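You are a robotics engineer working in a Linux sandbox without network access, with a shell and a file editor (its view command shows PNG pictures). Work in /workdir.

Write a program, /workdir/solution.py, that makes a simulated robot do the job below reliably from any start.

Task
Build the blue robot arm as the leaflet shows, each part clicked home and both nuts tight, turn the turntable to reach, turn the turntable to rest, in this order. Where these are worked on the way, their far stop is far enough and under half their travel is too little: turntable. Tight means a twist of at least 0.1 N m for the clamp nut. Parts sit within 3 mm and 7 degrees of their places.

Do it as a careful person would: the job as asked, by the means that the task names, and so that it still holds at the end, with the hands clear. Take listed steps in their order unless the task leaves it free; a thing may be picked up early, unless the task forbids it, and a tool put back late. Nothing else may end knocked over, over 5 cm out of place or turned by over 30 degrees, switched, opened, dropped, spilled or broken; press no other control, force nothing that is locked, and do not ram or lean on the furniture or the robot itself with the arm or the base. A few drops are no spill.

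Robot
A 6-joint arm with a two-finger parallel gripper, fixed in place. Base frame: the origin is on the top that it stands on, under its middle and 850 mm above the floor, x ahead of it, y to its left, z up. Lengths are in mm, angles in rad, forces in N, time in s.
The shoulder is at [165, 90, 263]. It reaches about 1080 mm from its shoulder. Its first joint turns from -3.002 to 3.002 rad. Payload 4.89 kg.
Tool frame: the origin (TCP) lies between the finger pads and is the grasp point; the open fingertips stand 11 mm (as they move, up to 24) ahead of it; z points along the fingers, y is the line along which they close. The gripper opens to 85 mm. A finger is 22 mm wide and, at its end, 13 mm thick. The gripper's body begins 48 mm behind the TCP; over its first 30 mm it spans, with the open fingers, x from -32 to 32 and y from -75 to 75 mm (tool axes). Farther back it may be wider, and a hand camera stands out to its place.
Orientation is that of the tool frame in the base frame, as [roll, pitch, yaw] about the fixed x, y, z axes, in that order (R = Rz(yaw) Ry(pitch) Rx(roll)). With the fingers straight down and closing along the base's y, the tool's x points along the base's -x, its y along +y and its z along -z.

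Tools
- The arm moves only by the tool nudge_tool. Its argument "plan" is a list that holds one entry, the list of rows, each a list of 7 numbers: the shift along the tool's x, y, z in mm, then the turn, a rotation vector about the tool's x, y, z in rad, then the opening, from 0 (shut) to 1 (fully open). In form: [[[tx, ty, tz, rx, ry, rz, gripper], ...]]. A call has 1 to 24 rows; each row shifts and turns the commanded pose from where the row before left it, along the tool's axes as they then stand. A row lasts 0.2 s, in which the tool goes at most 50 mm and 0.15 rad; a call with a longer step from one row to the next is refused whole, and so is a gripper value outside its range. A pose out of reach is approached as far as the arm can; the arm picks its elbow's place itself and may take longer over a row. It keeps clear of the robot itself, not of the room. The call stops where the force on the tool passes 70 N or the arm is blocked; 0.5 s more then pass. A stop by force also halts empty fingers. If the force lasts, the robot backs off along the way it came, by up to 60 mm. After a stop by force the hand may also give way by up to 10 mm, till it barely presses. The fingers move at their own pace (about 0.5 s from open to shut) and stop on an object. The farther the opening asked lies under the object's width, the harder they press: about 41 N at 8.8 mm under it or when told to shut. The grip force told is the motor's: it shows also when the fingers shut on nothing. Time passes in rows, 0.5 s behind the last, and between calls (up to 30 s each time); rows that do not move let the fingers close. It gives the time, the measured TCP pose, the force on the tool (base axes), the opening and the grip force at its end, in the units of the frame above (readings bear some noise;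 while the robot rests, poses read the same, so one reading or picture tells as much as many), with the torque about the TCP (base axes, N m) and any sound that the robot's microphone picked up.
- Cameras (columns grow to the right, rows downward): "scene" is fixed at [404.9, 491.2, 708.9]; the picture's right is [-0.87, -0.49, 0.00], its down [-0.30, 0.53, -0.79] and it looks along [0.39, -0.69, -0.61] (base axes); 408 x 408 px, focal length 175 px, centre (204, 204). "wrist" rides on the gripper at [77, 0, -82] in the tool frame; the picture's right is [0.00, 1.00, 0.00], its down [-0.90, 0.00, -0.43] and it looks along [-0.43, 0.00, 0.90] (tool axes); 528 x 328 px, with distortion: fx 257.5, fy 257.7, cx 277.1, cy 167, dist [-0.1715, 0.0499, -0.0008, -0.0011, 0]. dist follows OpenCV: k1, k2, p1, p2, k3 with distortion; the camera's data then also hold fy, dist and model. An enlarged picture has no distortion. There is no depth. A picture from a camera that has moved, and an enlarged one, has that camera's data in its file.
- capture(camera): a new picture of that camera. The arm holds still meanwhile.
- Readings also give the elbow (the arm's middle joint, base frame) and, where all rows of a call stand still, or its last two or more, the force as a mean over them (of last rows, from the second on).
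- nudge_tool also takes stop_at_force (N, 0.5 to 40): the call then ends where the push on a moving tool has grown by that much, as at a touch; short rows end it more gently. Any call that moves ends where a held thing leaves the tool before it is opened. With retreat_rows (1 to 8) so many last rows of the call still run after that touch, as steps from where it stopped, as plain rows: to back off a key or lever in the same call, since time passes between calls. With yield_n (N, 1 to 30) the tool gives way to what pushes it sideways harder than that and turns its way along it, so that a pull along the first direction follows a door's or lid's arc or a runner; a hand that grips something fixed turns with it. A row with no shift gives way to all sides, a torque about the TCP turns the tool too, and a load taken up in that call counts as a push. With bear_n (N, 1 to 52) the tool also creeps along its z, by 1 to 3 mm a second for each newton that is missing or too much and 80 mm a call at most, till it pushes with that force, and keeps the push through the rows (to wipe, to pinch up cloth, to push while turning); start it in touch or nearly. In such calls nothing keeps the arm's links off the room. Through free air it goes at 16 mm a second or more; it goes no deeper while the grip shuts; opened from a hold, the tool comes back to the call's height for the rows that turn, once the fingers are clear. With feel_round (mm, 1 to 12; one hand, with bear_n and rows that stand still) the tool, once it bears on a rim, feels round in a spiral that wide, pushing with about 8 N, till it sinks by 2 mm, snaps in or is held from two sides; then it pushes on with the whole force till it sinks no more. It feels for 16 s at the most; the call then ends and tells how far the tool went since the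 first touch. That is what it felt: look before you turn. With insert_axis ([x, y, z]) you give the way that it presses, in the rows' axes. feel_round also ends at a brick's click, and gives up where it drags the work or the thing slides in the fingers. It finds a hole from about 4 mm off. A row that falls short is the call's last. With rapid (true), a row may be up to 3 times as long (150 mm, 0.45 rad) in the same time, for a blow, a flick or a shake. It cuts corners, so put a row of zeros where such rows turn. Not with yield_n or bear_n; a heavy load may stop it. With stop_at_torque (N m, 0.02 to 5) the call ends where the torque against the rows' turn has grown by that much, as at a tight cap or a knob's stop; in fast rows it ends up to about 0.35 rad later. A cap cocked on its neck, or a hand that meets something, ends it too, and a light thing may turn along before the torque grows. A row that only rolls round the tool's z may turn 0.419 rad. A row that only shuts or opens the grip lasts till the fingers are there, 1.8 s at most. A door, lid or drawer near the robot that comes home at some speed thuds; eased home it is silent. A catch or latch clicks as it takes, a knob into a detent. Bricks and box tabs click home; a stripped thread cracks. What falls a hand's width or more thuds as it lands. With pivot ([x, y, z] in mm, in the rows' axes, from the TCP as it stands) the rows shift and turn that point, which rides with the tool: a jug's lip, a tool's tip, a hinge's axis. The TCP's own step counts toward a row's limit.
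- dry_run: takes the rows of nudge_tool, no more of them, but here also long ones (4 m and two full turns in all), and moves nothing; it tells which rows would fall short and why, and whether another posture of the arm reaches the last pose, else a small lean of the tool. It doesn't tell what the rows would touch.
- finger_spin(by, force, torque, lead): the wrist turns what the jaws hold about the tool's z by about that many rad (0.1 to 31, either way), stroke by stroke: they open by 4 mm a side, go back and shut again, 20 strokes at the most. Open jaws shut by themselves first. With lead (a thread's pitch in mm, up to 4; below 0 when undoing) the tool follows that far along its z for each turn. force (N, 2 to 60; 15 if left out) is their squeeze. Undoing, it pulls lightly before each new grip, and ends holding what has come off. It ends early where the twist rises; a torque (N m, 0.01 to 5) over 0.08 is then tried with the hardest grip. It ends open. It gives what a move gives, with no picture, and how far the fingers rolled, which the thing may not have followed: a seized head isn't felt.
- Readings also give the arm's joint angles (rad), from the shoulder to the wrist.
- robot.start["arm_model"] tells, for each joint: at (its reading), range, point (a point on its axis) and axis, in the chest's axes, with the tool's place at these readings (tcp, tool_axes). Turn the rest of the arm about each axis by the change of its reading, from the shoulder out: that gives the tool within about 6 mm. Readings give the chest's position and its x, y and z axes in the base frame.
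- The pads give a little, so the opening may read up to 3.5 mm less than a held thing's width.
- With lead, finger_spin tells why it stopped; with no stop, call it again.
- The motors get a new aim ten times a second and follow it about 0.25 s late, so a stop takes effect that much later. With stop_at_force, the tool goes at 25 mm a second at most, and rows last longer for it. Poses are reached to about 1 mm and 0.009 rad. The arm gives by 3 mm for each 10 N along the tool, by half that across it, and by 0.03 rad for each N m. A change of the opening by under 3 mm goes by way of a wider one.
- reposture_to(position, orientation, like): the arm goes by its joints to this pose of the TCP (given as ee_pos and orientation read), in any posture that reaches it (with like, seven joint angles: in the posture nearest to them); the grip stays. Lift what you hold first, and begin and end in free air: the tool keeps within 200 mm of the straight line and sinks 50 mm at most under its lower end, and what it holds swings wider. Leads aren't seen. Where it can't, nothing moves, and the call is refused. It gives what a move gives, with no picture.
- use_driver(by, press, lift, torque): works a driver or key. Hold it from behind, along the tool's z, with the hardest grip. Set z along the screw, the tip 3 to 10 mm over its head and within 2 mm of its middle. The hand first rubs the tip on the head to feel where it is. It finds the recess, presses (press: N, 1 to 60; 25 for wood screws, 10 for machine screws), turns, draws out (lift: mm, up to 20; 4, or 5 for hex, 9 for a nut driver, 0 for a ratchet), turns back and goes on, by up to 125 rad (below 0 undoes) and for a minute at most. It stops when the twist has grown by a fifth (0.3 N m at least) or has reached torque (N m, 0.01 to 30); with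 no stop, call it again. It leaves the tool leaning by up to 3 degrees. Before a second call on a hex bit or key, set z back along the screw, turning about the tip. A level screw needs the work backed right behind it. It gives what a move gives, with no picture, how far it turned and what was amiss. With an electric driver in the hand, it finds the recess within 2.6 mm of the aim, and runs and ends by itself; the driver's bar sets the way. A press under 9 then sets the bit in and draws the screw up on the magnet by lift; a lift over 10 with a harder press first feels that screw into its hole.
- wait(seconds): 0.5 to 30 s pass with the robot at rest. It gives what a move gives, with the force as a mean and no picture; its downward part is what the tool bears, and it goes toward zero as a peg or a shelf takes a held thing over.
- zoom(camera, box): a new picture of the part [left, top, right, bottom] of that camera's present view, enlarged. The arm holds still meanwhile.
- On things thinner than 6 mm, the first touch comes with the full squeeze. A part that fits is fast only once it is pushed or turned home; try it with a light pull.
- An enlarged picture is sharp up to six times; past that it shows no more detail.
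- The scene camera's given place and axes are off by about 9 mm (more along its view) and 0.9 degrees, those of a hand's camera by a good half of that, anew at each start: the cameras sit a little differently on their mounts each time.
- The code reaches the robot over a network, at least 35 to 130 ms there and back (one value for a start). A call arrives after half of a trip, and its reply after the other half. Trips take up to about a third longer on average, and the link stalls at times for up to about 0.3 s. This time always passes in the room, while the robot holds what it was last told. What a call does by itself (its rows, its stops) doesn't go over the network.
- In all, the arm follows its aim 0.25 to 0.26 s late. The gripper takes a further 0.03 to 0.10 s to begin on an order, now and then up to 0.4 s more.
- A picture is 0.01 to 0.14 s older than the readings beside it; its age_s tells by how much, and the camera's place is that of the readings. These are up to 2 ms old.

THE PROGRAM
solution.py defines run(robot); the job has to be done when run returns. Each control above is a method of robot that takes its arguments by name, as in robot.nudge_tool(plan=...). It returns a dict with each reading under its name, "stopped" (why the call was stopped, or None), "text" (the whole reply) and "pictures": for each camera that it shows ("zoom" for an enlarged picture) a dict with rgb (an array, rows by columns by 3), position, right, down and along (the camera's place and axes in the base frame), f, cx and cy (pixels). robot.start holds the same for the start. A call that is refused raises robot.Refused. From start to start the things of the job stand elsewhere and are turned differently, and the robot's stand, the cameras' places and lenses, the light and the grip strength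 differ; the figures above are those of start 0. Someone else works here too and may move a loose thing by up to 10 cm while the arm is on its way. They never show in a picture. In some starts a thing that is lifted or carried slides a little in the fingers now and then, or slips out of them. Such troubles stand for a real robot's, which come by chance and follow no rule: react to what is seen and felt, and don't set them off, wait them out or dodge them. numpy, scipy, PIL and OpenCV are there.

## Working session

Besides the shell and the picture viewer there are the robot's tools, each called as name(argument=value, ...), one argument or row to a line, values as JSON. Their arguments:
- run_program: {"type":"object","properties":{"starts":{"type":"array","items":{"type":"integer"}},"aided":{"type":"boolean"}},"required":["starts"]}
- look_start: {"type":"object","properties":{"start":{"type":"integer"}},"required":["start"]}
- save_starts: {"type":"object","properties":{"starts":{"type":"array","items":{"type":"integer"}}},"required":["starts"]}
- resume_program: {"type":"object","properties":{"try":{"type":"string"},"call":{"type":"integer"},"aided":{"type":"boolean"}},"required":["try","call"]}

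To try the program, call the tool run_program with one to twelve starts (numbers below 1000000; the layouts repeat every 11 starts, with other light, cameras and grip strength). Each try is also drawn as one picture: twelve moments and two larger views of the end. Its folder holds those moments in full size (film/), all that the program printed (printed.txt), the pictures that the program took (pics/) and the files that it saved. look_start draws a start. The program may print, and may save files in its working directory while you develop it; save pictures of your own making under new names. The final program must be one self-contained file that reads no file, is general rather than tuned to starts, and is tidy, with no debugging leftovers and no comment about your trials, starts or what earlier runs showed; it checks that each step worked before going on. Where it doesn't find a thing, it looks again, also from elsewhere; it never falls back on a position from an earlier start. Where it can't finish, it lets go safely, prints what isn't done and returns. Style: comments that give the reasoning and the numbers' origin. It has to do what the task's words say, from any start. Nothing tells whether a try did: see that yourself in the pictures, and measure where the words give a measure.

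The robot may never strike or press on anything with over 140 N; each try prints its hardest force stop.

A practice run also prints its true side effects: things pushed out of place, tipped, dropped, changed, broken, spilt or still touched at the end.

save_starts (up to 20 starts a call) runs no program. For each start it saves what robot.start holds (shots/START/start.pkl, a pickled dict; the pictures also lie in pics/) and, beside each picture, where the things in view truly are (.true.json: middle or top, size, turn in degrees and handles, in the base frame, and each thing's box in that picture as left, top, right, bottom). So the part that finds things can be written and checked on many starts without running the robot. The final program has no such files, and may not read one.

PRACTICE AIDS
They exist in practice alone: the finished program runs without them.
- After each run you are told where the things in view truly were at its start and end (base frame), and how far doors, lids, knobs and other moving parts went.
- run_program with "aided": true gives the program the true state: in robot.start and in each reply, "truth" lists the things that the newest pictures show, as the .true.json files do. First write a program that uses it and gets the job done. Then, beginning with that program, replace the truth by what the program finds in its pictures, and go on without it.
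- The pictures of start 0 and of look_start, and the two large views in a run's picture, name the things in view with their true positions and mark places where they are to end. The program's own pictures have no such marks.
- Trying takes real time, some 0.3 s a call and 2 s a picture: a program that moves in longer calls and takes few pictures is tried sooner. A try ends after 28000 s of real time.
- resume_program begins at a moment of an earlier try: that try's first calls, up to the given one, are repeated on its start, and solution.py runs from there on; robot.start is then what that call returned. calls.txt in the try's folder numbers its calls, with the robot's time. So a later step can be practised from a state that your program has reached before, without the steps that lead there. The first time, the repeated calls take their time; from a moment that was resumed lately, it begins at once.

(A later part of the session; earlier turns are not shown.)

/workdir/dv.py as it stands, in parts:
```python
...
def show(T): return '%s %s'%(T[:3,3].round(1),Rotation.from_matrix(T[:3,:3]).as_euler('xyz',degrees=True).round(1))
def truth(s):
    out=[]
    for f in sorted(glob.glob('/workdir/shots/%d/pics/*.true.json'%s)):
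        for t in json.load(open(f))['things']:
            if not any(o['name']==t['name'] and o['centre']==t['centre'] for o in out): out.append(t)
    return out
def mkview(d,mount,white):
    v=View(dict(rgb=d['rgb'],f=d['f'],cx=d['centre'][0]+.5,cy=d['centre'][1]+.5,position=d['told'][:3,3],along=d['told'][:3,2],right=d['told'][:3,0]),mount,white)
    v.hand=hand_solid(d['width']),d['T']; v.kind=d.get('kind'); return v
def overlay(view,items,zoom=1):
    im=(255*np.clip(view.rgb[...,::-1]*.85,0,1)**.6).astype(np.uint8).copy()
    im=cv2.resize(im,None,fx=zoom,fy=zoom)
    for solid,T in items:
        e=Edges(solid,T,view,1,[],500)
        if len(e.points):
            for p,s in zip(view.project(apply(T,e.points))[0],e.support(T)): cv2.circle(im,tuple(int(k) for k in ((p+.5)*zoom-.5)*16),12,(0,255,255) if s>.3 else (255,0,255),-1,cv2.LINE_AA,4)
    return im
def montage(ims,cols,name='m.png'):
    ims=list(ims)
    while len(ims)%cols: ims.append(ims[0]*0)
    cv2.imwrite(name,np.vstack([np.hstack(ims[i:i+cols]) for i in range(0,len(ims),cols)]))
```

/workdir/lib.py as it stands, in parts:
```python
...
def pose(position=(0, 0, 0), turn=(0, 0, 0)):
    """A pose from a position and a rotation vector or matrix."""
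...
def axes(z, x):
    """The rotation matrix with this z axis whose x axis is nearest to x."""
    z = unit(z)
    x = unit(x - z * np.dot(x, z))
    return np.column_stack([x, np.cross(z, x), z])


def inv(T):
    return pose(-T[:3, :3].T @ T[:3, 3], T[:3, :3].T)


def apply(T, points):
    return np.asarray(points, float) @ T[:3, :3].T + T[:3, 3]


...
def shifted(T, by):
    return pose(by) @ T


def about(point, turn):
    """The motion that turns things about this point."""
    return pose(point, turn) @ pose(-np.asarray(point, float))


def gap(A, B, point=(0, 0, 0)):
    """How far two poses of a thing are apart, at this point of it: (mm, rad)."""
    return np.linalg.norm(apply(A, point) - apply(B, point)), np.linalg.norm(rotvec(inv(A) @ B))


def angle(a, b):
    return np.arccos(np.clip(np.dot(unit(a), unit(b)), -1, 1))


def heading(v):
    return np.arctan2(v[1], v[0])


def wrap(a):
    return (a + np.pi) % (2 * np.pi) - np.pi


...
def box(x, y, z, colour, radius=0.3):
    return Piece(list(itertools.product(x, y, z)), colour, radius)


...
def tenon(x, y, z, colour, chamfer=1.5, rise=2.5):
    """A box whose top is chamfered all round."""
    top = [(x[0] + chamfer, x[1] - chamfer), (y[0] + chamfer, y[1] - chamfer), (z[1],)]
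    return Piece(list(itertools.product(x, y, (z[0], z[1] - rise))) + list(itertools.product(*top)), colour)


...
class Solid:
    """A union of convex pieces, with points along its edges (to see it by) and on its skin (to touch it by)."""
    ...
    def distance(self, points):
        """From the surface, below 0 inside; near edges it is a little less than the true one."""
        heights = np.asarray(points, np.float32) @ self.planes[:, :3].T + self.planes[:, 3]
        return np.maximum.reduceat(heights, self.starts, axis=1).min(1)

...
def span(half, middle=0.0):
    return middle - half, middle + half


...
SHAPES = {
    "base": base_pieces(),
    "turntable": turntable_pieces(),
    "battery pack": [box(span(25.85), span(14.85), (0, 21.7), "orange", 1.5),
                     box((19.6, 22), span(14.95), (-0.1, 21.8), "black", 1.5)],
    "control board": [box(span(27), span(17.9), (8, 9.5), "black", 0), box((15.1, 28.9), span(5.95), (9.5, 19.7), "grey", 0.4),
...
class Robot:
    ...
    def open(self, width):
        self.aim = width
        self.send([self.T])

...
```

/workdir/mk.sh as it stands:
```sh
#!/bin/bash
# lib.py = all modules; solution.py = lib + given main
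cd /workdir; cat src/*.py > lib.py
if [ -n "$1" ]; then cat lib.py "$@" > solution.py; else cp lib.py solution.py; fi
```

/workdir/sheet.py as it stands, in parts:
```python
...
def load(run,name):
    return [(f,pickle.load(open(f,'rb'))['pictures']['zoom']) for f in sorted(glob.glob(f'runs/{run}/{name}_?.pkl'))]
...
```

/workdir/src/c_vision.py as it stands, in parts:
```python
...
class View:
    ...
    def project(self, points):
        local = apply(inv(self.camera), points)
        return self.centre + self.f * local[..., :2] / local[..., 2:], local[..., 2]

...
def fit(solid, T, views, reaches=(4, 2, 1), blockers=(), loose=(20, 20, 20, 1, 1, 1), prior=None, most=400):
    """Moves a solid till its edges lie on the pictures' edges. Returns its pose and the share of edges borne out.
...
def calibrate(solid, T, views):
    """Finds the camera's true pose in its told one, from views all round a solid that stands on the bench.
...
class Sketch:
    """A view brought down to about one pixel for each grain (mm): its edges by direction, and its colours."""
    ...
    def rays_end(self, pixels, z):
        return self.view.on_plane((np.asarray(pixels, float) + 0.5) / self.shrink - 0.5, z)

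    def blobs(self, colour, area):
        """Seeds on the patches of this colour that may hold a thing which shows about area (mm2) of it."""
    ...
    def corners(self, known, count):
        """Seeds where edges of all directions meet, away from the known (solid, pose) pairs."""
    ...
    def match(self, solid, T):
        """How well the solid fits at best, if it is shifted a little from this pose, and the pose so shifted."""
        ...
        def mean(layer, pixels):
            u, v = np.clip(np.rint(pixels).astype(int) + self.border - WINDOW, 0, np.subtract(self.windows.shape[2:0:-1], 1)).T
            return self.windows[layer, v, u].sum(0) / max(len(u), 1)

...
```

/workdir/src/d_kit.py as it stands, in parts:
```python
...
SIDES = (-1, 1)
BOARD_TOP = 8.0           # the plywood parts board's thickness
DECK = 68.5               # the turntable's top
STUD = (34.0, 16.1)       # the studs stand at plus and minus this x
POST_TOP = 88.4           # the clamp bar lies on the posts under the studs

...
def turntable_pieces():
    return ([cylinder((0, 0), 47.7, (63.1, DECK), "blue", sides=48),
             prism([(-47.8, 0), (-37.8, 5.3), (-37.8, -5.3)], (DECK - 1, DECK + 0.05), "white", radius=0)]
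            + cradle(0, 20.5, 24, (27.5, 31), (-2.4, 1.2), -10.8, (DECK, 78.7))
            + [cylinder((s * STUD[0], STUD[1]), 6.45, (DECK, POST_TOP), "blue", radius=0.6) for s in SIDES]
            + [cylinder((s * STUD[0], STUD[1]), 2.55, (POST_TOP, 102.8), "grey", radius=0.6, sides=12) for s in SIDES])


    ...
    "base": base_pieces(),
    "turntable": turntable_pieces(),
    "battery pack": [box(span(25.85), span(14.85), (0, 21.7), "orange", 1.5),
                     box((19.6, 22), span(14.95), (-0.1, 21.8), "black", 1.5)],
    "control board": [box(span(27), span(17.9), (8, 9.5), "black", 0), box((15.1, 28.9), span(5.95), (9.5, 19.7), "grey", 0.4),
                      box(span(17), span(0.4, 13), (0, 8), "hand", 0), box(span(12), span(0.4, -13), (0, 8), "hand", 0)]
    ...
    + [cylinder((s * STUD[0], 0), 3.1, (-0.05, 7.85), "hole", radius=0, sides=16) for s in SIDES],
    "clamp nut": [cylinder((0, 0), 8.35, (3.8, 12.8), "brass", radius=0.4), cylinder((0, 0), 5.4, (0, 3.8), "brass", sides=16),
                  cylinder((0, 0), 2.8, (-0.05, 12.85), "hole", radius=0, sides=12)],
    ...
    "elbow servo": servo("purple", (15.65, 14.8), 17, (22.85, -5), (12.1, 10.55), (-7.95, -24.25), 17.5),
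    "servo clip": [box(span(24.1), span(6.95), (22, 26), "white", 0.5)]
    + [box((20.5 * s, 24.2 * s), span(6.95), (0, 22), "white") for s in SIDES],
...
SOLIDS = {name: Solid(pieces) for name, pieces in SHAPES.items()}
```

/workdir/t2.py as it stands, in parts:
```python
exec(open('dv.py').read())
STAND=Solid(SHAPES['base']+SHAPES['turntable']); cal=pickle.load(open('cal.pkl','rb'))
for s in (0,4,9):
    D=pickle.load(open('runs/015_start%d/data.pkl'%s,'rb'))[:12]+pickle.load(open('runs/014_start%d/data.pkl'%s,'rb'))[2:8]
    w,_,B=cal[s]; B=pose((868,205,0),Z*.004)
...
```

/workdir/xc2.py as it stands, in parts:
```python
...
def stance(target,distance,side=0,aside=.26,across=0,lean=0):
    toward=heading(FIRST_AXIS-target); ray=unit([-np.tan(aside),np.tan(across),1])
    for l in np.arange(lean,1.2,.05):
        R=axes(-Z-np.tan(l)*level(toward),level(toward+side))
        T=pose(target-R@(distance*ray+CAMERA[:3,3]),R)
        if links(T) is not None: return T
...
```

```bash
cd /workdir
cat > t3.py <<'E'
exec(open('dv.py').read())
STAND=Solid(SHAPES['base']+SHAPES['turntable']); cal=pickle.load(open('cal.pkl','rb'))
BOARD=Solid([box(span(225),span(88),(0,8),'wood',.3)],4); PEG=Solid([tenon(span(8),span(3),(0,17.4),'grey')])
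ims=[]
for s in (0,4,9):
    D=pickle.load(open('runs/015_start%d/data.pkl'%s,'rb')); E=pickle.load(open('runs/014_start%d/data.pkl'%s,'rb'))
    w,_,B=cal[s]; mount=np.eye(4); V=[mkview(D[i],mount,w) for i in range(12)]; B,sup=calibrate(STAND,B,V)
    S=[mkview(d,mount,w) for d in E[8:]]
    T,sup=fit(BOARD,pose((710,5,0)),S,(4,2,1),loose=(9,9,.01,1e-4,1e-4,.1)); print(show(T),sup)
    for v in S[1:4]: ims.append(overlay(v,[(BOARD,T)]))
    for x in range(-200,200,25):
      for y in range(-70,80,25):
        p=apply(T,(x,y,16))
        v=min(S[:5],key=lambda v:np.linalg.norm(v.project(p)[0]-v.centre))
        if not hasattr(v,'sk'): v.sk=Sketch(v,1)
        sc,P=v.sk.match(PEG,T@pose((x,y,8)))
        if sc>.5:
            P,sup=fit(PEG,P,S,(2,1),loose=(3,3,3,.001,.001,.1))
            if sup>.3: print('   peg',round(sc,2),show(inv(T)@P),round(sup,2))
montage(ims,3)
E
./mk.sh; python3 t3.py
```

```text
[709.2   4.4  -0. ] [-0.  0. -0.] 0.5745727700283662
   peg 0.88 [-178.3   37.9    6.5] [ 0.  -0.  -1.8] 0.56
   peg 0.88 [-178.4   37.9    6.4] [ 0.  -0.  -1.7] 0.56
   peg 0.89 [-114.9  -33.1   10.1] [ 0.   0.  -2.1] 0.48
   peg 0.89 [-114.9  -33.    10. ] [ 0.   0.  -2.4] 0.48
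   peg 0.89 [-106.4    4.3    9.4] [-0.   0.  -4.3] 0.57
   peg 0.76 [-92.3 -62.1   5.8] [ 0.  -0.  -0.3] 0.45
   peg 0.9 [-114.8  -33.1   10.4] [ 0.   0.  -2.3] 0.48
   peg 0.89 [-115.   -33.    10.1] [ 0.   0.  -2.2] 0.47
   peg 0.87 [-106.2    4.4    9.2] [-0.   0.  -3.8] 0.58
   peg 0.73 [-92.3 -62.1   5.8] [ 0.  -0.  -0.5] 0.45
   peg 0.77 [-92.3 -62.1   5.7] [ 0.  -0.  -0.4] 0.45
[709.9   4.8  -0. ] [-0.  0. -0.] 0.600736064741043
   peg 0.9 [-178.4   38.3    6. ] [ 0.  -0.  -0.8] 0.59
   peg 0.89 [-178.3   38.3    6. ] [ 0.  -0.  -0.3] 0.59
   peg 0.8 [-92.2 -61.9   5.7] [ 0.  -0.   0.3] 0.45
   peg 0.8 [-92.2 -61.9   5.8] [ 0.  -0.   0.4] 0.45
   peg 0.73 [-92.2 -61.9   5.8] [ 0.  -0.   0.5] 0.45
   peg 0.79 [-92.3 -62.    5.7] [ 0.  -0.   0.2] 0.45
   peg 0.51 [ 81.6 -87.1  12.1] [-0.   0.  -0.7] 0.32
[709.6   5.   -0. ] [-0.  0. -0.] 0.5402043075673519
   peg 0.81 [-192.2  -64.4    9.1] [ 0.  -0.  -4.1] 0.38
   peg 0.78 [-191.8  -62.1    9.5] [ 0.  -0.   2.3] 0.42
   peg 0.89 [-177.9   38.1    6.2] [ 0.   0.  -0.6] 0.6
   peg 0.88 [-177.9   38.1    6.2] [ 0.   0.  -0.6] 0.6
   peg 0.91 [-114.5  -32.8   10.7] [ 0.   0.  -3.3] 0.51
   peg 0.91 [-114.6  -32.8   10.7] [ 0.   0.  -4.2] 0.52
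   peg 0.88 [-108.5    3.6    5.4] [ 0.  -0.  -4.7] 0.53
   peg 0.81 [-92.2 -62.1   6.2] [ 0.  -0.  -0.1] 0.52
   peg 0.91 [-114.5  -32.8   10.8] [ 0.   0.  -3.2] 0.51
   peg 0.92 [-114.6  -32.6   10.3] [ 0.   0.  -3.6] 0.5
   peg 0.87 [-103.5    3.7    3.4] [ 0.  0. -4.] 0.51
   peg 0.78 [-92.2 -62.1   6.3] [ 0. -0.  0.] 0.52
   peg 0.8 [-92.2 -62.1   6.3] [ 0. -0. -0.] 0.53
```

```bash
cd /workdir && python3 - <<'E'
s=open('src/d_kit.py').read()
s=s.replace('''    "turntable": turntable_pieces(),
''','''    "turntable": turntable_pieces(),
    "parts board": [box(span(BOARD[0]), span(BOARD[1]), (0, BOARD[2]), "wood")]
    + [tenon(span(8, x), span(3, y), (BOARD[2], 23.6), "grey") for x, y in ((-178.3, 38.1), (-92.2, -62))],
''').replace("BOARD_TOP = 8.0           # the plywood parts board's thickness","BOARD = (225, 88, 8)      # the plywood parts board: half its length and width, and its thickness")
s+='''def resting_attitudes(solid, weight_at, symmetries):
    """The rotations in which a solid lies still on a level surface (so that a tilt of 7 degrees does not tip it)."""
    hull = ConvexHull(solid.corners)
    downs = []
    for plane in hull.equations[np.argsort(-hull.equations @ np.r_[weight_at, 1])]:
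        down, height = plane[:3], -plane @ np.r_[weight_at, 1]
        if any(angle(S[:3, :3] @ down, other) < 0.2 for other in downs for S in symmetries):
            continue
        feet = solid.corners[solid.corners @ down + plane[3] > -0.3]
        flat = (feet - weight_at) @ axes(down, np.eye(3)[np.abs(down).argmin()])[:, :2]
        if -ConvexHull(flat, qhull_options="QJ").equations[:, 2].max() > 0.12 * height:
            downs.append(down)
    return [axes(-down, np.eye(3)[np.abs(down).argmin()]).T for down in downs]


class Part:
    """One of the kit's parts, with where it belongs and what is known of it now.

    It sits at seat in the frame of its carrier, and goes in by depth. Each of its grips is a block of it
    that the pads may squeeze: (x span, y span, z span, the axis that they close along[, a turn about z]).
    """

    def __init__(self, name, colour, carrier, seat, depth, grips, symmetries=(), shape=None):
        self.name, self.colour, self.carrier, self.seat, self.depth = name, colour, carrier, pose(seat), depth
        self.grips, self.symmetries = grips, [np.eye(4), *symmetries]
        self.solid = solid = SOLIDS[shape or name]
        grid = np.stack(np.meshgrid(*(np.arange(a + 0.7, b, 1.5) for a, b in zip(solid.low, solid.high))), -1).reshape(-1, 3)
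        self.weight_at = grid[solid.distance(grid) < 0].mean(0)
        self.rests = resting_attitudes(solid, self.weight_at, self.symmetries)
        self.T = None                 # where it was last seen; None while that isn't known
        self.seated = False

    @property
    def middle(self):
        return apply(self.T, self.solid.centre)


def kit():
    """The parts, in the order of the leaflet's steps."""
    def nut(name, side):
        return Part(name, "brass", "clamp bar", (side * STUD[0], 0, 7.8), 7, [(span(2), span(8.35), (3.8, 12.8), 1)],
                    [pose(turn=Z * k * np.pi / 10) for k in range(1, 20)], "clamp nut")

    def finger(colour, side):
        return Part(colour + " claw finger", colour, "claw plate", (-53.05, -12 * side, 4.4), 16,
                    [((-32, -10), span(4.6, 0.5 * side), (0, 10.1), 1, 0.44 * side), ((-30, -7), span(9, -9 * side), (0, 10.1), 2)])

    half_turns = [about((0, 0, 3.9), np.pi * axis) for axis in (Z, X, Y)]
    return [
        Part("battery pack", "orange", "base", (98.2, 31.9, 9.8), 9,
             [(span(24), span(14.85), (1.5, 20.2), 1), (span(25.85), span(13), (1.5, 20.2), 0), (span(24), span(13), (0, 21.7), 2)]),
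        Part("control board", "black", "base", (98, -22, 15.8), 6,
             [(span(26), span(17.9), (6.5, 9.5), 1), ((15.5, 28.5), span(5.95), (9.5, 19.7), 1)]),
        Part("shoulder servo", "black", "turntable", (0, 8.2, DECK + 0.4), 10,
             [(span(19), span(18.35), (0.7, 19.5), 1), (span(19.75), (-7, 17.6), (0.7, 19.5), 0), (span(19), span(17.6), (0, 20.2), 2)]),
        Part("clamp bar", "blue", "turntable", (0, STUD[1], POST_TOP + 0.4), 15,
             [(span(40), span(7.95), (0, 7.8), 1), (span(28), span(7.9), (0, 7.8), 2)], half_turns),
        nut("left clamp nut", -1),
        nut("right clamp nut", 1),
        Part("upper arm", "blue", "shoulder servo", (-10, -27.85, 21.4), 18,
             [(span(19.9, -11.5), (-1, 32), (96.5, 108), 0), (span(11.9), span(6.5), (0.5, 21.5), 0),
              (span(11.5), span(6.9), (0.5, 21.5), 1)]),
        Part("elbow servo", "purple", "upper arm", (-11.5, 13.7, 101.1), 8,
             [(span(15.65), (-3.5, 14), (0.7, 16.3), 0), (span(15), span(14.8), (0.7, 16.3), 1), (span(15), span(14), (0, 17), 2)]),
        Part("servo clip", "white", "upper arm", (-11.5, 22, 96), 22,
             [(span(24.2), span(6.9), (8, 25.5), 0), (span(23), span(6.95), (22, 26), 1)], [pose(turn=np.pi * Z)]),
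        Part("forearm", "green", "elbow servo", (-7.95, -24.25, 17.9), 18,
             [(span(11.4), span(6.9), (0.5, 21.4), 1), ((-89, -13), span(2.9), (1, 21.3), 1),
              (span(8, -101), span(2.9), (22, 36.8), 0), ((-89, -13), span(2.5), (0.4, 21.8), 2)]),
        Part("claw plate", "blue", "forearm", (-101, 0, 22), 18,
             [(span(11.4), span(6.9), (0.5, 21.4), 1), ((-63, -41), span(24.8), (0.5, 4), 1), (span(9, -26), span(15), (4.4, 12.7), 1)]),
        Part("claw servo", "red", "claw plate", (-26.05, 0, 4.4), 9,
             [(span(5.5), span(16), (15.2, 17.6), 1), (span(5.95), span(11), (0.6, 20.7), 0)]),
        finger("green", 1),
        finger("blue", -1),
    ]


'''
open('src/d_kit.py','w').write(s)
E
cat > src/f_bench.py <<'E'
# ---------------------------------------------------------------- the bench

SURE, FAIR = 0.5, 0.3         # shares of a part's edges borne out: a part that is there shows 0.4 to 0.8, a wrong guess less


class Bench:
    """What is known of the things on the bench."""

    def __init__(self):
        self.base = self.turntable = self.board = None
        self.parts = kit()

    def named(self, name):
        return next(part for part in self.parts if part.name == name)

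    def things(self, but=()):
        """(solid, pose) of all that has been found, but for these parts."""
        fixed = zip(("base", "turntable", "parts board"), (self.base, self.turntable, self.board))
        return ([(SOLIDS[name], T) for name, T in fixed if T is not None]
                + [(part.solid, part.T) for part in self.parts if part.T is not None and part not in but])

    def ground(self, points):
        """The height of what a loose part would lie on at these points."""
        x, y, _ = np.moveaxis(apply(inv(self.base), points), -1, 0)
        height = np.where(np.hypot(x, y) < 47.7, DECK, np.where((abs(x - 16) < 115.6) & (abs(y) < 65.8), 9.0, 0.0))
        if self.board is not None:
            height = np.maximum(height, BOARD[2] * np.all(abs(apply(inv(self.board), points)[..., :2]) < BOARD[:2], -1))
        return height

    def laid(self, part, R, middle):
        """The pose of a part so turned, lying flat under this point."""
        T = pose(middle, R) @ pose(-part.solid.centre)
        return shifted(T, Z * (self.ground(middle) - apply(T, part.solid.corners)[:, 2].min()))

    def tipped(self, part, T):
        """The pose that a part sinks into from here: over an edge it tilts till its weight is lowest."""
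        skin = part.solid.skin[::2]
        for step in (0.2, 0.07, 0.025):
            poses = [about(apply(T, part.weight_at), (a * step, b * step, 0)) @ T
                     for a, b in itertools.product((0, -1, 1, -2, 2), repeat=2)]
            points = np.array([apply(P, skin) for P in poses])
            lifts = (self.ground(points) - points[..., 2]).max(1)
            T = shifted(poses[lifts.argmin()], Z * lifts.min())
        return T

    def guesses(self, part, sketch, seed, rests):
        """The best matches round a seed, for these attitudes and all headings."""
        found = []
        for R in rests:
            alike = sum(abs(R[2] @ S[:3, :3] @ R[2] - 1) < 0.01 for S in part.symmetries)
            count = int(2 * np.pi * part.solid.reach / 4.5 / alike) + 1
            middle = sketch.rays_end(seed, 15)
            middle = sketch.rays_end(seed, apply(self.laid(part, R, middle), part.solid.centre)[2])
            for k in range(count):
                found.append(sketch.match(part.solid, self.laid(part, pose(turn=Z * 2 * np.pi * k / count / alike)[:3, :3] @ R, middle)))
        return found

    def judge(self, part, guesses, views):
        """Fits the best few distinct guesses to all views; returns the best pose and its share of edges borne out."""
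        blockers, tried, best = self.things(but=[part]), [], (None, 0.0)
        for score, T in sorted(guesses, key=lambda guess: -guess[0]):
            if len(tried) == 5 or (tried and score < 0.7 * tried[0][0]):
                break
            if any(np.all(np.less(gap(T, other, part.solid.centre), (12, 0.4))) for _, other in tried):
                continue
            tried.append((score, T))
            middle = apply(T, part.solid.centre)
            seeing = [view for view in views if view.inside(view.project(middle)[0], -10)]
            tipped = self.tipped(part, T)
            for start in [T, tipped] if max(gap(T, tipped, part.solid.centre) / np.array([1.5, 0.04])) > 1 else [T]:
                P, support = fit(part.solid, start, seeing, (6, 3, 1.5), blockers, (8, 8, 4, 0.1, 0.1, 0.2), most=250)
                if support > best[1] and not self.taken(apply(P, part.solid.skin[::5]), part):
                    best = P, support
        return best

    def taken(self, points, part):
        """Whether a good share of these points lies inside other things."""
        inside = points[:, 2] < -2
        for solid, T in self.things(but=[part]):
            if np.linalg.norm(apply(T, solid.centre) - points.mean(0)) < solid.reach + 70:
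                inside |= solid.distance(apply(inv(T), points)) < -0.5
        return inside.mean() > 0.12

    def seeds(self, part, sketches, by_colour):
        """(sketch, seed) pairs where the part may lie; of seeds at one spot, that nearest to a picture's middle."""
        found = []
        for sketch in sketches:
            area = np.prod(np.sort(part.solid.high - part.solid.low)[1:]) * 0.6
            for seed in sketch.blobs(part.colour, area) if by_colour else sketch.corners(self.things(but=[part]), 6):
                found.append((np.linalg.norm(seed / sketch.shrink - sketch.view.centre_pixel), sketch, seed, sketch.rays_end(seed, 15)))
        kept = []
        for _, sketch, seed, spot in sorted(found, key=lambda entry: entry[0]):
            others = [other for other in self.parts if other.T is not None and other is not part]
            if (all(np.linalg.norm(spot - other) > 14 for _, _, other in kept)
                    and all(other.solid.distance(apply(inv(other.T), [spot]))[0] > 4 for other in others)):
                kept.append((sketch, seed, spot))
        return [entry[:2] for entry in kept]

    def search(self, parts, views):
        """Looks for these parts in the views: the large ones first, and first as they usually lie and by their colour."""
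        sketches = [Sketch(view, 1.0) for view in views]
        best = {part: 0.0 for part in parts}
        for usual, by_colour in ((True, True), (True, False), (False, True), (False, False)):
            for part in sorted(parts, key=lambda part: -part.solid.reach):
                if best[part] >= SURE or (by_colour and part.colour == "white"):
                    continue
                rests = [R for k, R in enumerate(part.rests) if usual == (k == 0 or R[2, 2] > 0.95)]
                guesses = [guess for sketch, seed in self.seeds(part, sketches, by_colour)
                           for guess in self.guesses(part, sketch, seed, rests)]
                T, support = self.judge(part, guesses, views)
                LOG(part.name, usual, by_colour, len(guesses), round(max([0] + [g[0] for g in guesses]), 2), round(support, 2))
                if support > max(best[part] * 1.1, FAIR):
                    part.T, best[part] = T, support
        return best


E
cat > t4.py <<'E'
exec(open('dv.py').read())
VERB=len(sys.argv)==2
def LOG(*a):
    if VERB: print('    %.1f'%(time.time()-t0),*a)
STAND=Solid(SHAPES['base']+SHAPES['turntable']); cal=pickle.load(open('cal.pkl','rb'))
for s in map(int,sys.argv[1:]):
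    E=pickle.load(open('runs/014_start%d/data.pkl'%s,'rb')); tr=truth(s)
    w,_,B=cal[s]; mount=np.eye(4); V=[mkview(d,mount,w) for d in E]
    B=pose((B[0,3],B[1,3],0),Z*heading(B[:3,0]))
    B,sup=calibrate(STAND,B,V[2:8]); B,sup=calibrate(STAND,B,V[2:8]+[V[9],V[16]]); S=V[8:]
    b=Bench(); b.base=b.turntable=B
    if VERB:
        for p in b.parts: print(p.name,p.weight_at,[tuple((-R[2]).round(1)+0) for R in p.rests] and np.array([-R[2] for R in p.rests]).round(1).tolist())
    T0={1:pose((506,-498,0),-Z*np.pi/4),3:pose((506,-498,0),-Z*np.pi/4),7:pose((610,5,0))}.get(s,pose((710,5,0)))
    b.board,sup=fit(SOLIDS['parts board'],T0,S,(4,2,1),loose=(9,9,.01,1e-4,1e-4,.1))
    t0=time.time(); best=b.search(b.parts,S); print('START',s,'%.0f s'%(time.time()-t0))
    for p in b.parts:
        nm=p.name.replace('left ','').replace('right ','').replace('green ','').replace('blue ','')
        if p.T is None: print('  MISSING',p.name); continue
        t=min([t for t in tr if t['name']==nm],key=lambda t:np.linalg.norm(p.middle-t['centre']))
        e=p.middle-t['centre']; dy=np.degrees(wrap(heading(p.T[:3,0])-np.radians(t['yaw']))); tl=np.degrees(angle(p.T[:3,2],Z))
        if nm in('clamp bar','servo clip'): dy=(dy+90)%180-90
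        if nm=='clamp nut': dy=0
        if nm=='clamp bar': tl=min(tl,180-tl)
        bad=np.linalg.norm(e)>2.5 or abs(dy)>4 or abs(tl-t['tilt'])>4
        if VERB or bad or best[p]<.45: print('  %s %-18s %.2f'%('BAD' if bad else '   ',p.name,best[p]),e.round(1),'dyaw %.1f tilt %.1f/%s'%(dy,tl,t['tilt']))
    montage([overlay(v,b.things()[2:]) for v in S],3,'det%d.png'%s)
E
./mk.sh; python3 t4.py 4
```

```text
battery pack [-0.4  0.  11.1] [[-0.0, 0.0, 1.0], [-0.0, 0.0, -1.0], [-0.0, -1.0, 0.0], [-0.0, 1.0, -0.0], [-1.0, 0.0, 0.0], [1.0, 0.0, 0.0]]
control board [4.77 0.28 9.85] [[-0.1, -0.0, 1.0], [-0.0, 0.0, -1.0], [-0.0, 0.9, -0.5]]
shoulder servo [-1.15 -3.73 11.05] [[-0.0, -0.0, -1.0], [0.0, 0.4, 0.9], [-0.0, 1.0, -0.0], [-1.0, 0.3, -0.0], [0.6, -0.8, 0.0], [1.0, 0.3, -0.0]]
clamp bar [-0.2   0.25  3.65] [[-0.0, -0.0, -1.0], [0.0, 1.0, -0.0]]
left clamp nut [-0.03 -0.03  7.76] [[0.0, 0.0, 1.0], [0.0, 0.0, -1.0], [-0.7, -0.7, 0.0], [-0.1, -0.8, -0.6]]
right clamp nut [-0.03 -0.03  7.76] [[0.0, 0.0, 1.0], [0.0, 0.0, -1.0], [-0.7, -0.7, 0.0], [-0.1, -0.8, -0.6]]
upper arm [-6.33  5.03 62.04] [[0.0, -1.0, 0.0], [1.0, -0.0, 0.0], [0.0, 1.0, -0.3], [-1.0, 0.0, -0.2], [0.0, 0.0, 1.0]]
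elbow servo [-1.23 -4.27  9.84] [[0.0, 0.0, -1.0], [0.0, 0.4, 0.9], [0.0, 1.0, -0.0], [0.7, -0.7, 0.0], [-0.9, 0.4, 0.0], [0.9, 0.4, -0.0], [0.0, -1.0, -0.0]]
servo clip [-0.25 -0.25 17.78] [[0.0, -1.0, -0.0], [-0.0, -0.0, 1.0], [-0.0, -0.0, -1.0], [-1.0, 0.0, -0.0]]
forearm [-53.08   0.16  12.35] [[-0.0, 1.0, -0.0], [0.0, -1.0, -0.0], [-0.0, -0.0, -1.0], [0.2, -0.0, 1.0]]
claw plate [-26.65   0.01   6.93] [[-0.0, 0.0, -1.0], [-0.0, -0.0, 1.0], [0.1, 0.8, 0.6], [0.1, -0.8, 0.6], [0.3, 0.9, 0.0], [0.3, -0.9, 0.0], [1.0, -0.0, -0.0]]
claw servo [ 0.   -0.86 12.53] [[-1.0, 0.0, 0.0], [1.0, 0.0, 0.0], [-0.0, -0.0, -1.0], [0.0, -1.0, -0.3], [-0.0, 0.6, 0.8], [-0.0, 1.0, -0.3]]
green claw finger [-24.04  -4.6    5.32] [[-0.0, -0.0, -1.0], [-0.0, 0.0, 1.0], [0.3, -1.0, -0.0]]
blue claw finger [-24.39   4.5    5.32] [[-0.0, -0.0, -1.0], [-0.0, 0.0, 1.0], [0.3, 1.0, 0.0]]
    3.2 forearm True True 552 0.93 0.63
    6.7 upper arm True True 696 0.79 0.69
    8.2 claw plate True True 325 0.81 0.65
    9.6 clamp bar True True 341 0.91 0.0
    12.6 shoulder servo True True 624 0.56 0.47
    13.4 green claw finger True True 200 0.87 0.0
    15.3 blue claw finger True True 500 0.71 0.52
    20.1 control board True True 1034 0.71 0.58
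    20.7 elbow servo True True 45 0.69 0.53
    22.7 battery pack True True 360 0.42 0.0
    24.3 claw servo True True 280 0.81 0.56
    24.7 left clamp nut True True 4 0.73 0.43
    24.9 right clamp nut True True 2 0.58 0.32
    31.2 clamp bar True False 1209 0.46 0.0
    40.8 shoulder servo True False 2080 0.54 0.47
    48.7 green claw finger True False 1950 0.42 0.17
    62.4 battery pack True False 3510 0.6 0.0
    71.8 servo clip True False 2340 0.71 0.45
    72.7 left clamp nut True False 78 0.9 0.43
    73.7 right clamp nut True False 78 0.74 0.47
    75.0 clamp bar False True 310 0.56 0.0
    86.1 shoulder servo False True 2340 0.44 0.24
    88.4 green claw finger False True 400 0.47 0.0
    90.8 battery pack False True 540 0.37 0.0
    91.6 left clamp nut False True 30 0.5 0.29
    92.5 right clamp nut False True 30 0.5 0.29
    98.5 clamp bar False False 1209 0.39 0.0
    139.3 shoulder servo False False 9880 0.41 0.28
    157.5 green claw finger False False 3900 0.35 0.2
    183.6 battery pack False False 7020 0.57 0.18
    191.1 servo clip False False 2340 0.69 0.31
    195.6 left clamp nut False False 1170 0.63 0.0
    199.8 right clamp nut False False 1170 0.63 0.0
START 4 200 s
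  MISSING battery pack
      control board      0.58 [-0.4  0.6 -0.5] dyaw 0.5 tilt 0.9/0
      shoulder servo     0.47 [-0.8 -0.5  0.1] dyaw 0.1 tilt 3.1/0
  MISSING clamp bar
      left clamp nut     0.43 [ 0.4 -0.4 -0.1] dyaw 0.0 tilt 2.8/0
      right clamp nut    0.47 [ 0.4 -0.5 -0.2] dyaw 0.0 tilt 2.6/0
      upper arm          0.69 [-0.5  0.5 -0.6] dyaw -0.6 tilt 86.2/86
      elbow servo        0.53 [-0.1  0.3 -0.9] dyaw -0.1 tilt 1.3/0
  BAD servo clip         0.45 [148.7 -98.5   0.4] dyaw -28.3 tilt 2.5/0
      forearm            0.63 [-0.3 -0.4 -1.4] dyaw 0.4 tilt 91.0/90
      claw plate         0.65 [ 0.2  0.3 -1.1] dyaw -0.3 tilt 0.6/0
      claw servo         0.56 [-0.  -0.   0.3] dyaw -0.7 tilt 0.9/0
  MISSING green claw finger
      blue claw finger   0.52 [ 0.3 -1.5 -1.1] dyaw 0.4 tilt 1.2/0
```

```bash
cd /workdir; ls; wc -l src/*.py; cat mk.sh
```

```text
all.png
cal.pkl
calib0.py
det4.png
dev_fit.py
dev_fit1.py
dev_fit2.py
dev_models.py
dev_ortho.py
dv.py
e1.py
fit1.pkl
fit2.pkl
lib.py
m.png
m1.png
m2.png
m3.png
mk.sh
mont.py
ov_bar.png
ov_base.png
ov_battery.png
ov_board.png
ov_clawservo.png
ov_clip.png
ov_elbow.png
ov_finger.png
ov_forearm.png
ov_nut.png
ov_plate.png
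ov_shoulder.png
ov_table.png
ov_upper.png
pick.py
pics
pr.sh
pre.py
runs
sh2.py
sheet.py
shots
show_all.py
solution.py
src
start0
t1.py
t2.py
t3.py
t4.py
x1.py
x_common.py
xc.py
xc2.py
   80 src/a_head.py
  122 src/b_solid.py
  336 src/c_vision.py
  194 src/d_kit.py
  166 src/e_arm.py
  116 src/f_bench.py
 1014 total
#!/bin/bash
# lib.py = all modules; solution.py = lib + given main
cd /workdir; cat src/*.py > lib.py
if [ -n "$1" ]; then cat lib.py "$@" > solution.py; else cp lib.py solution.py; fi
```

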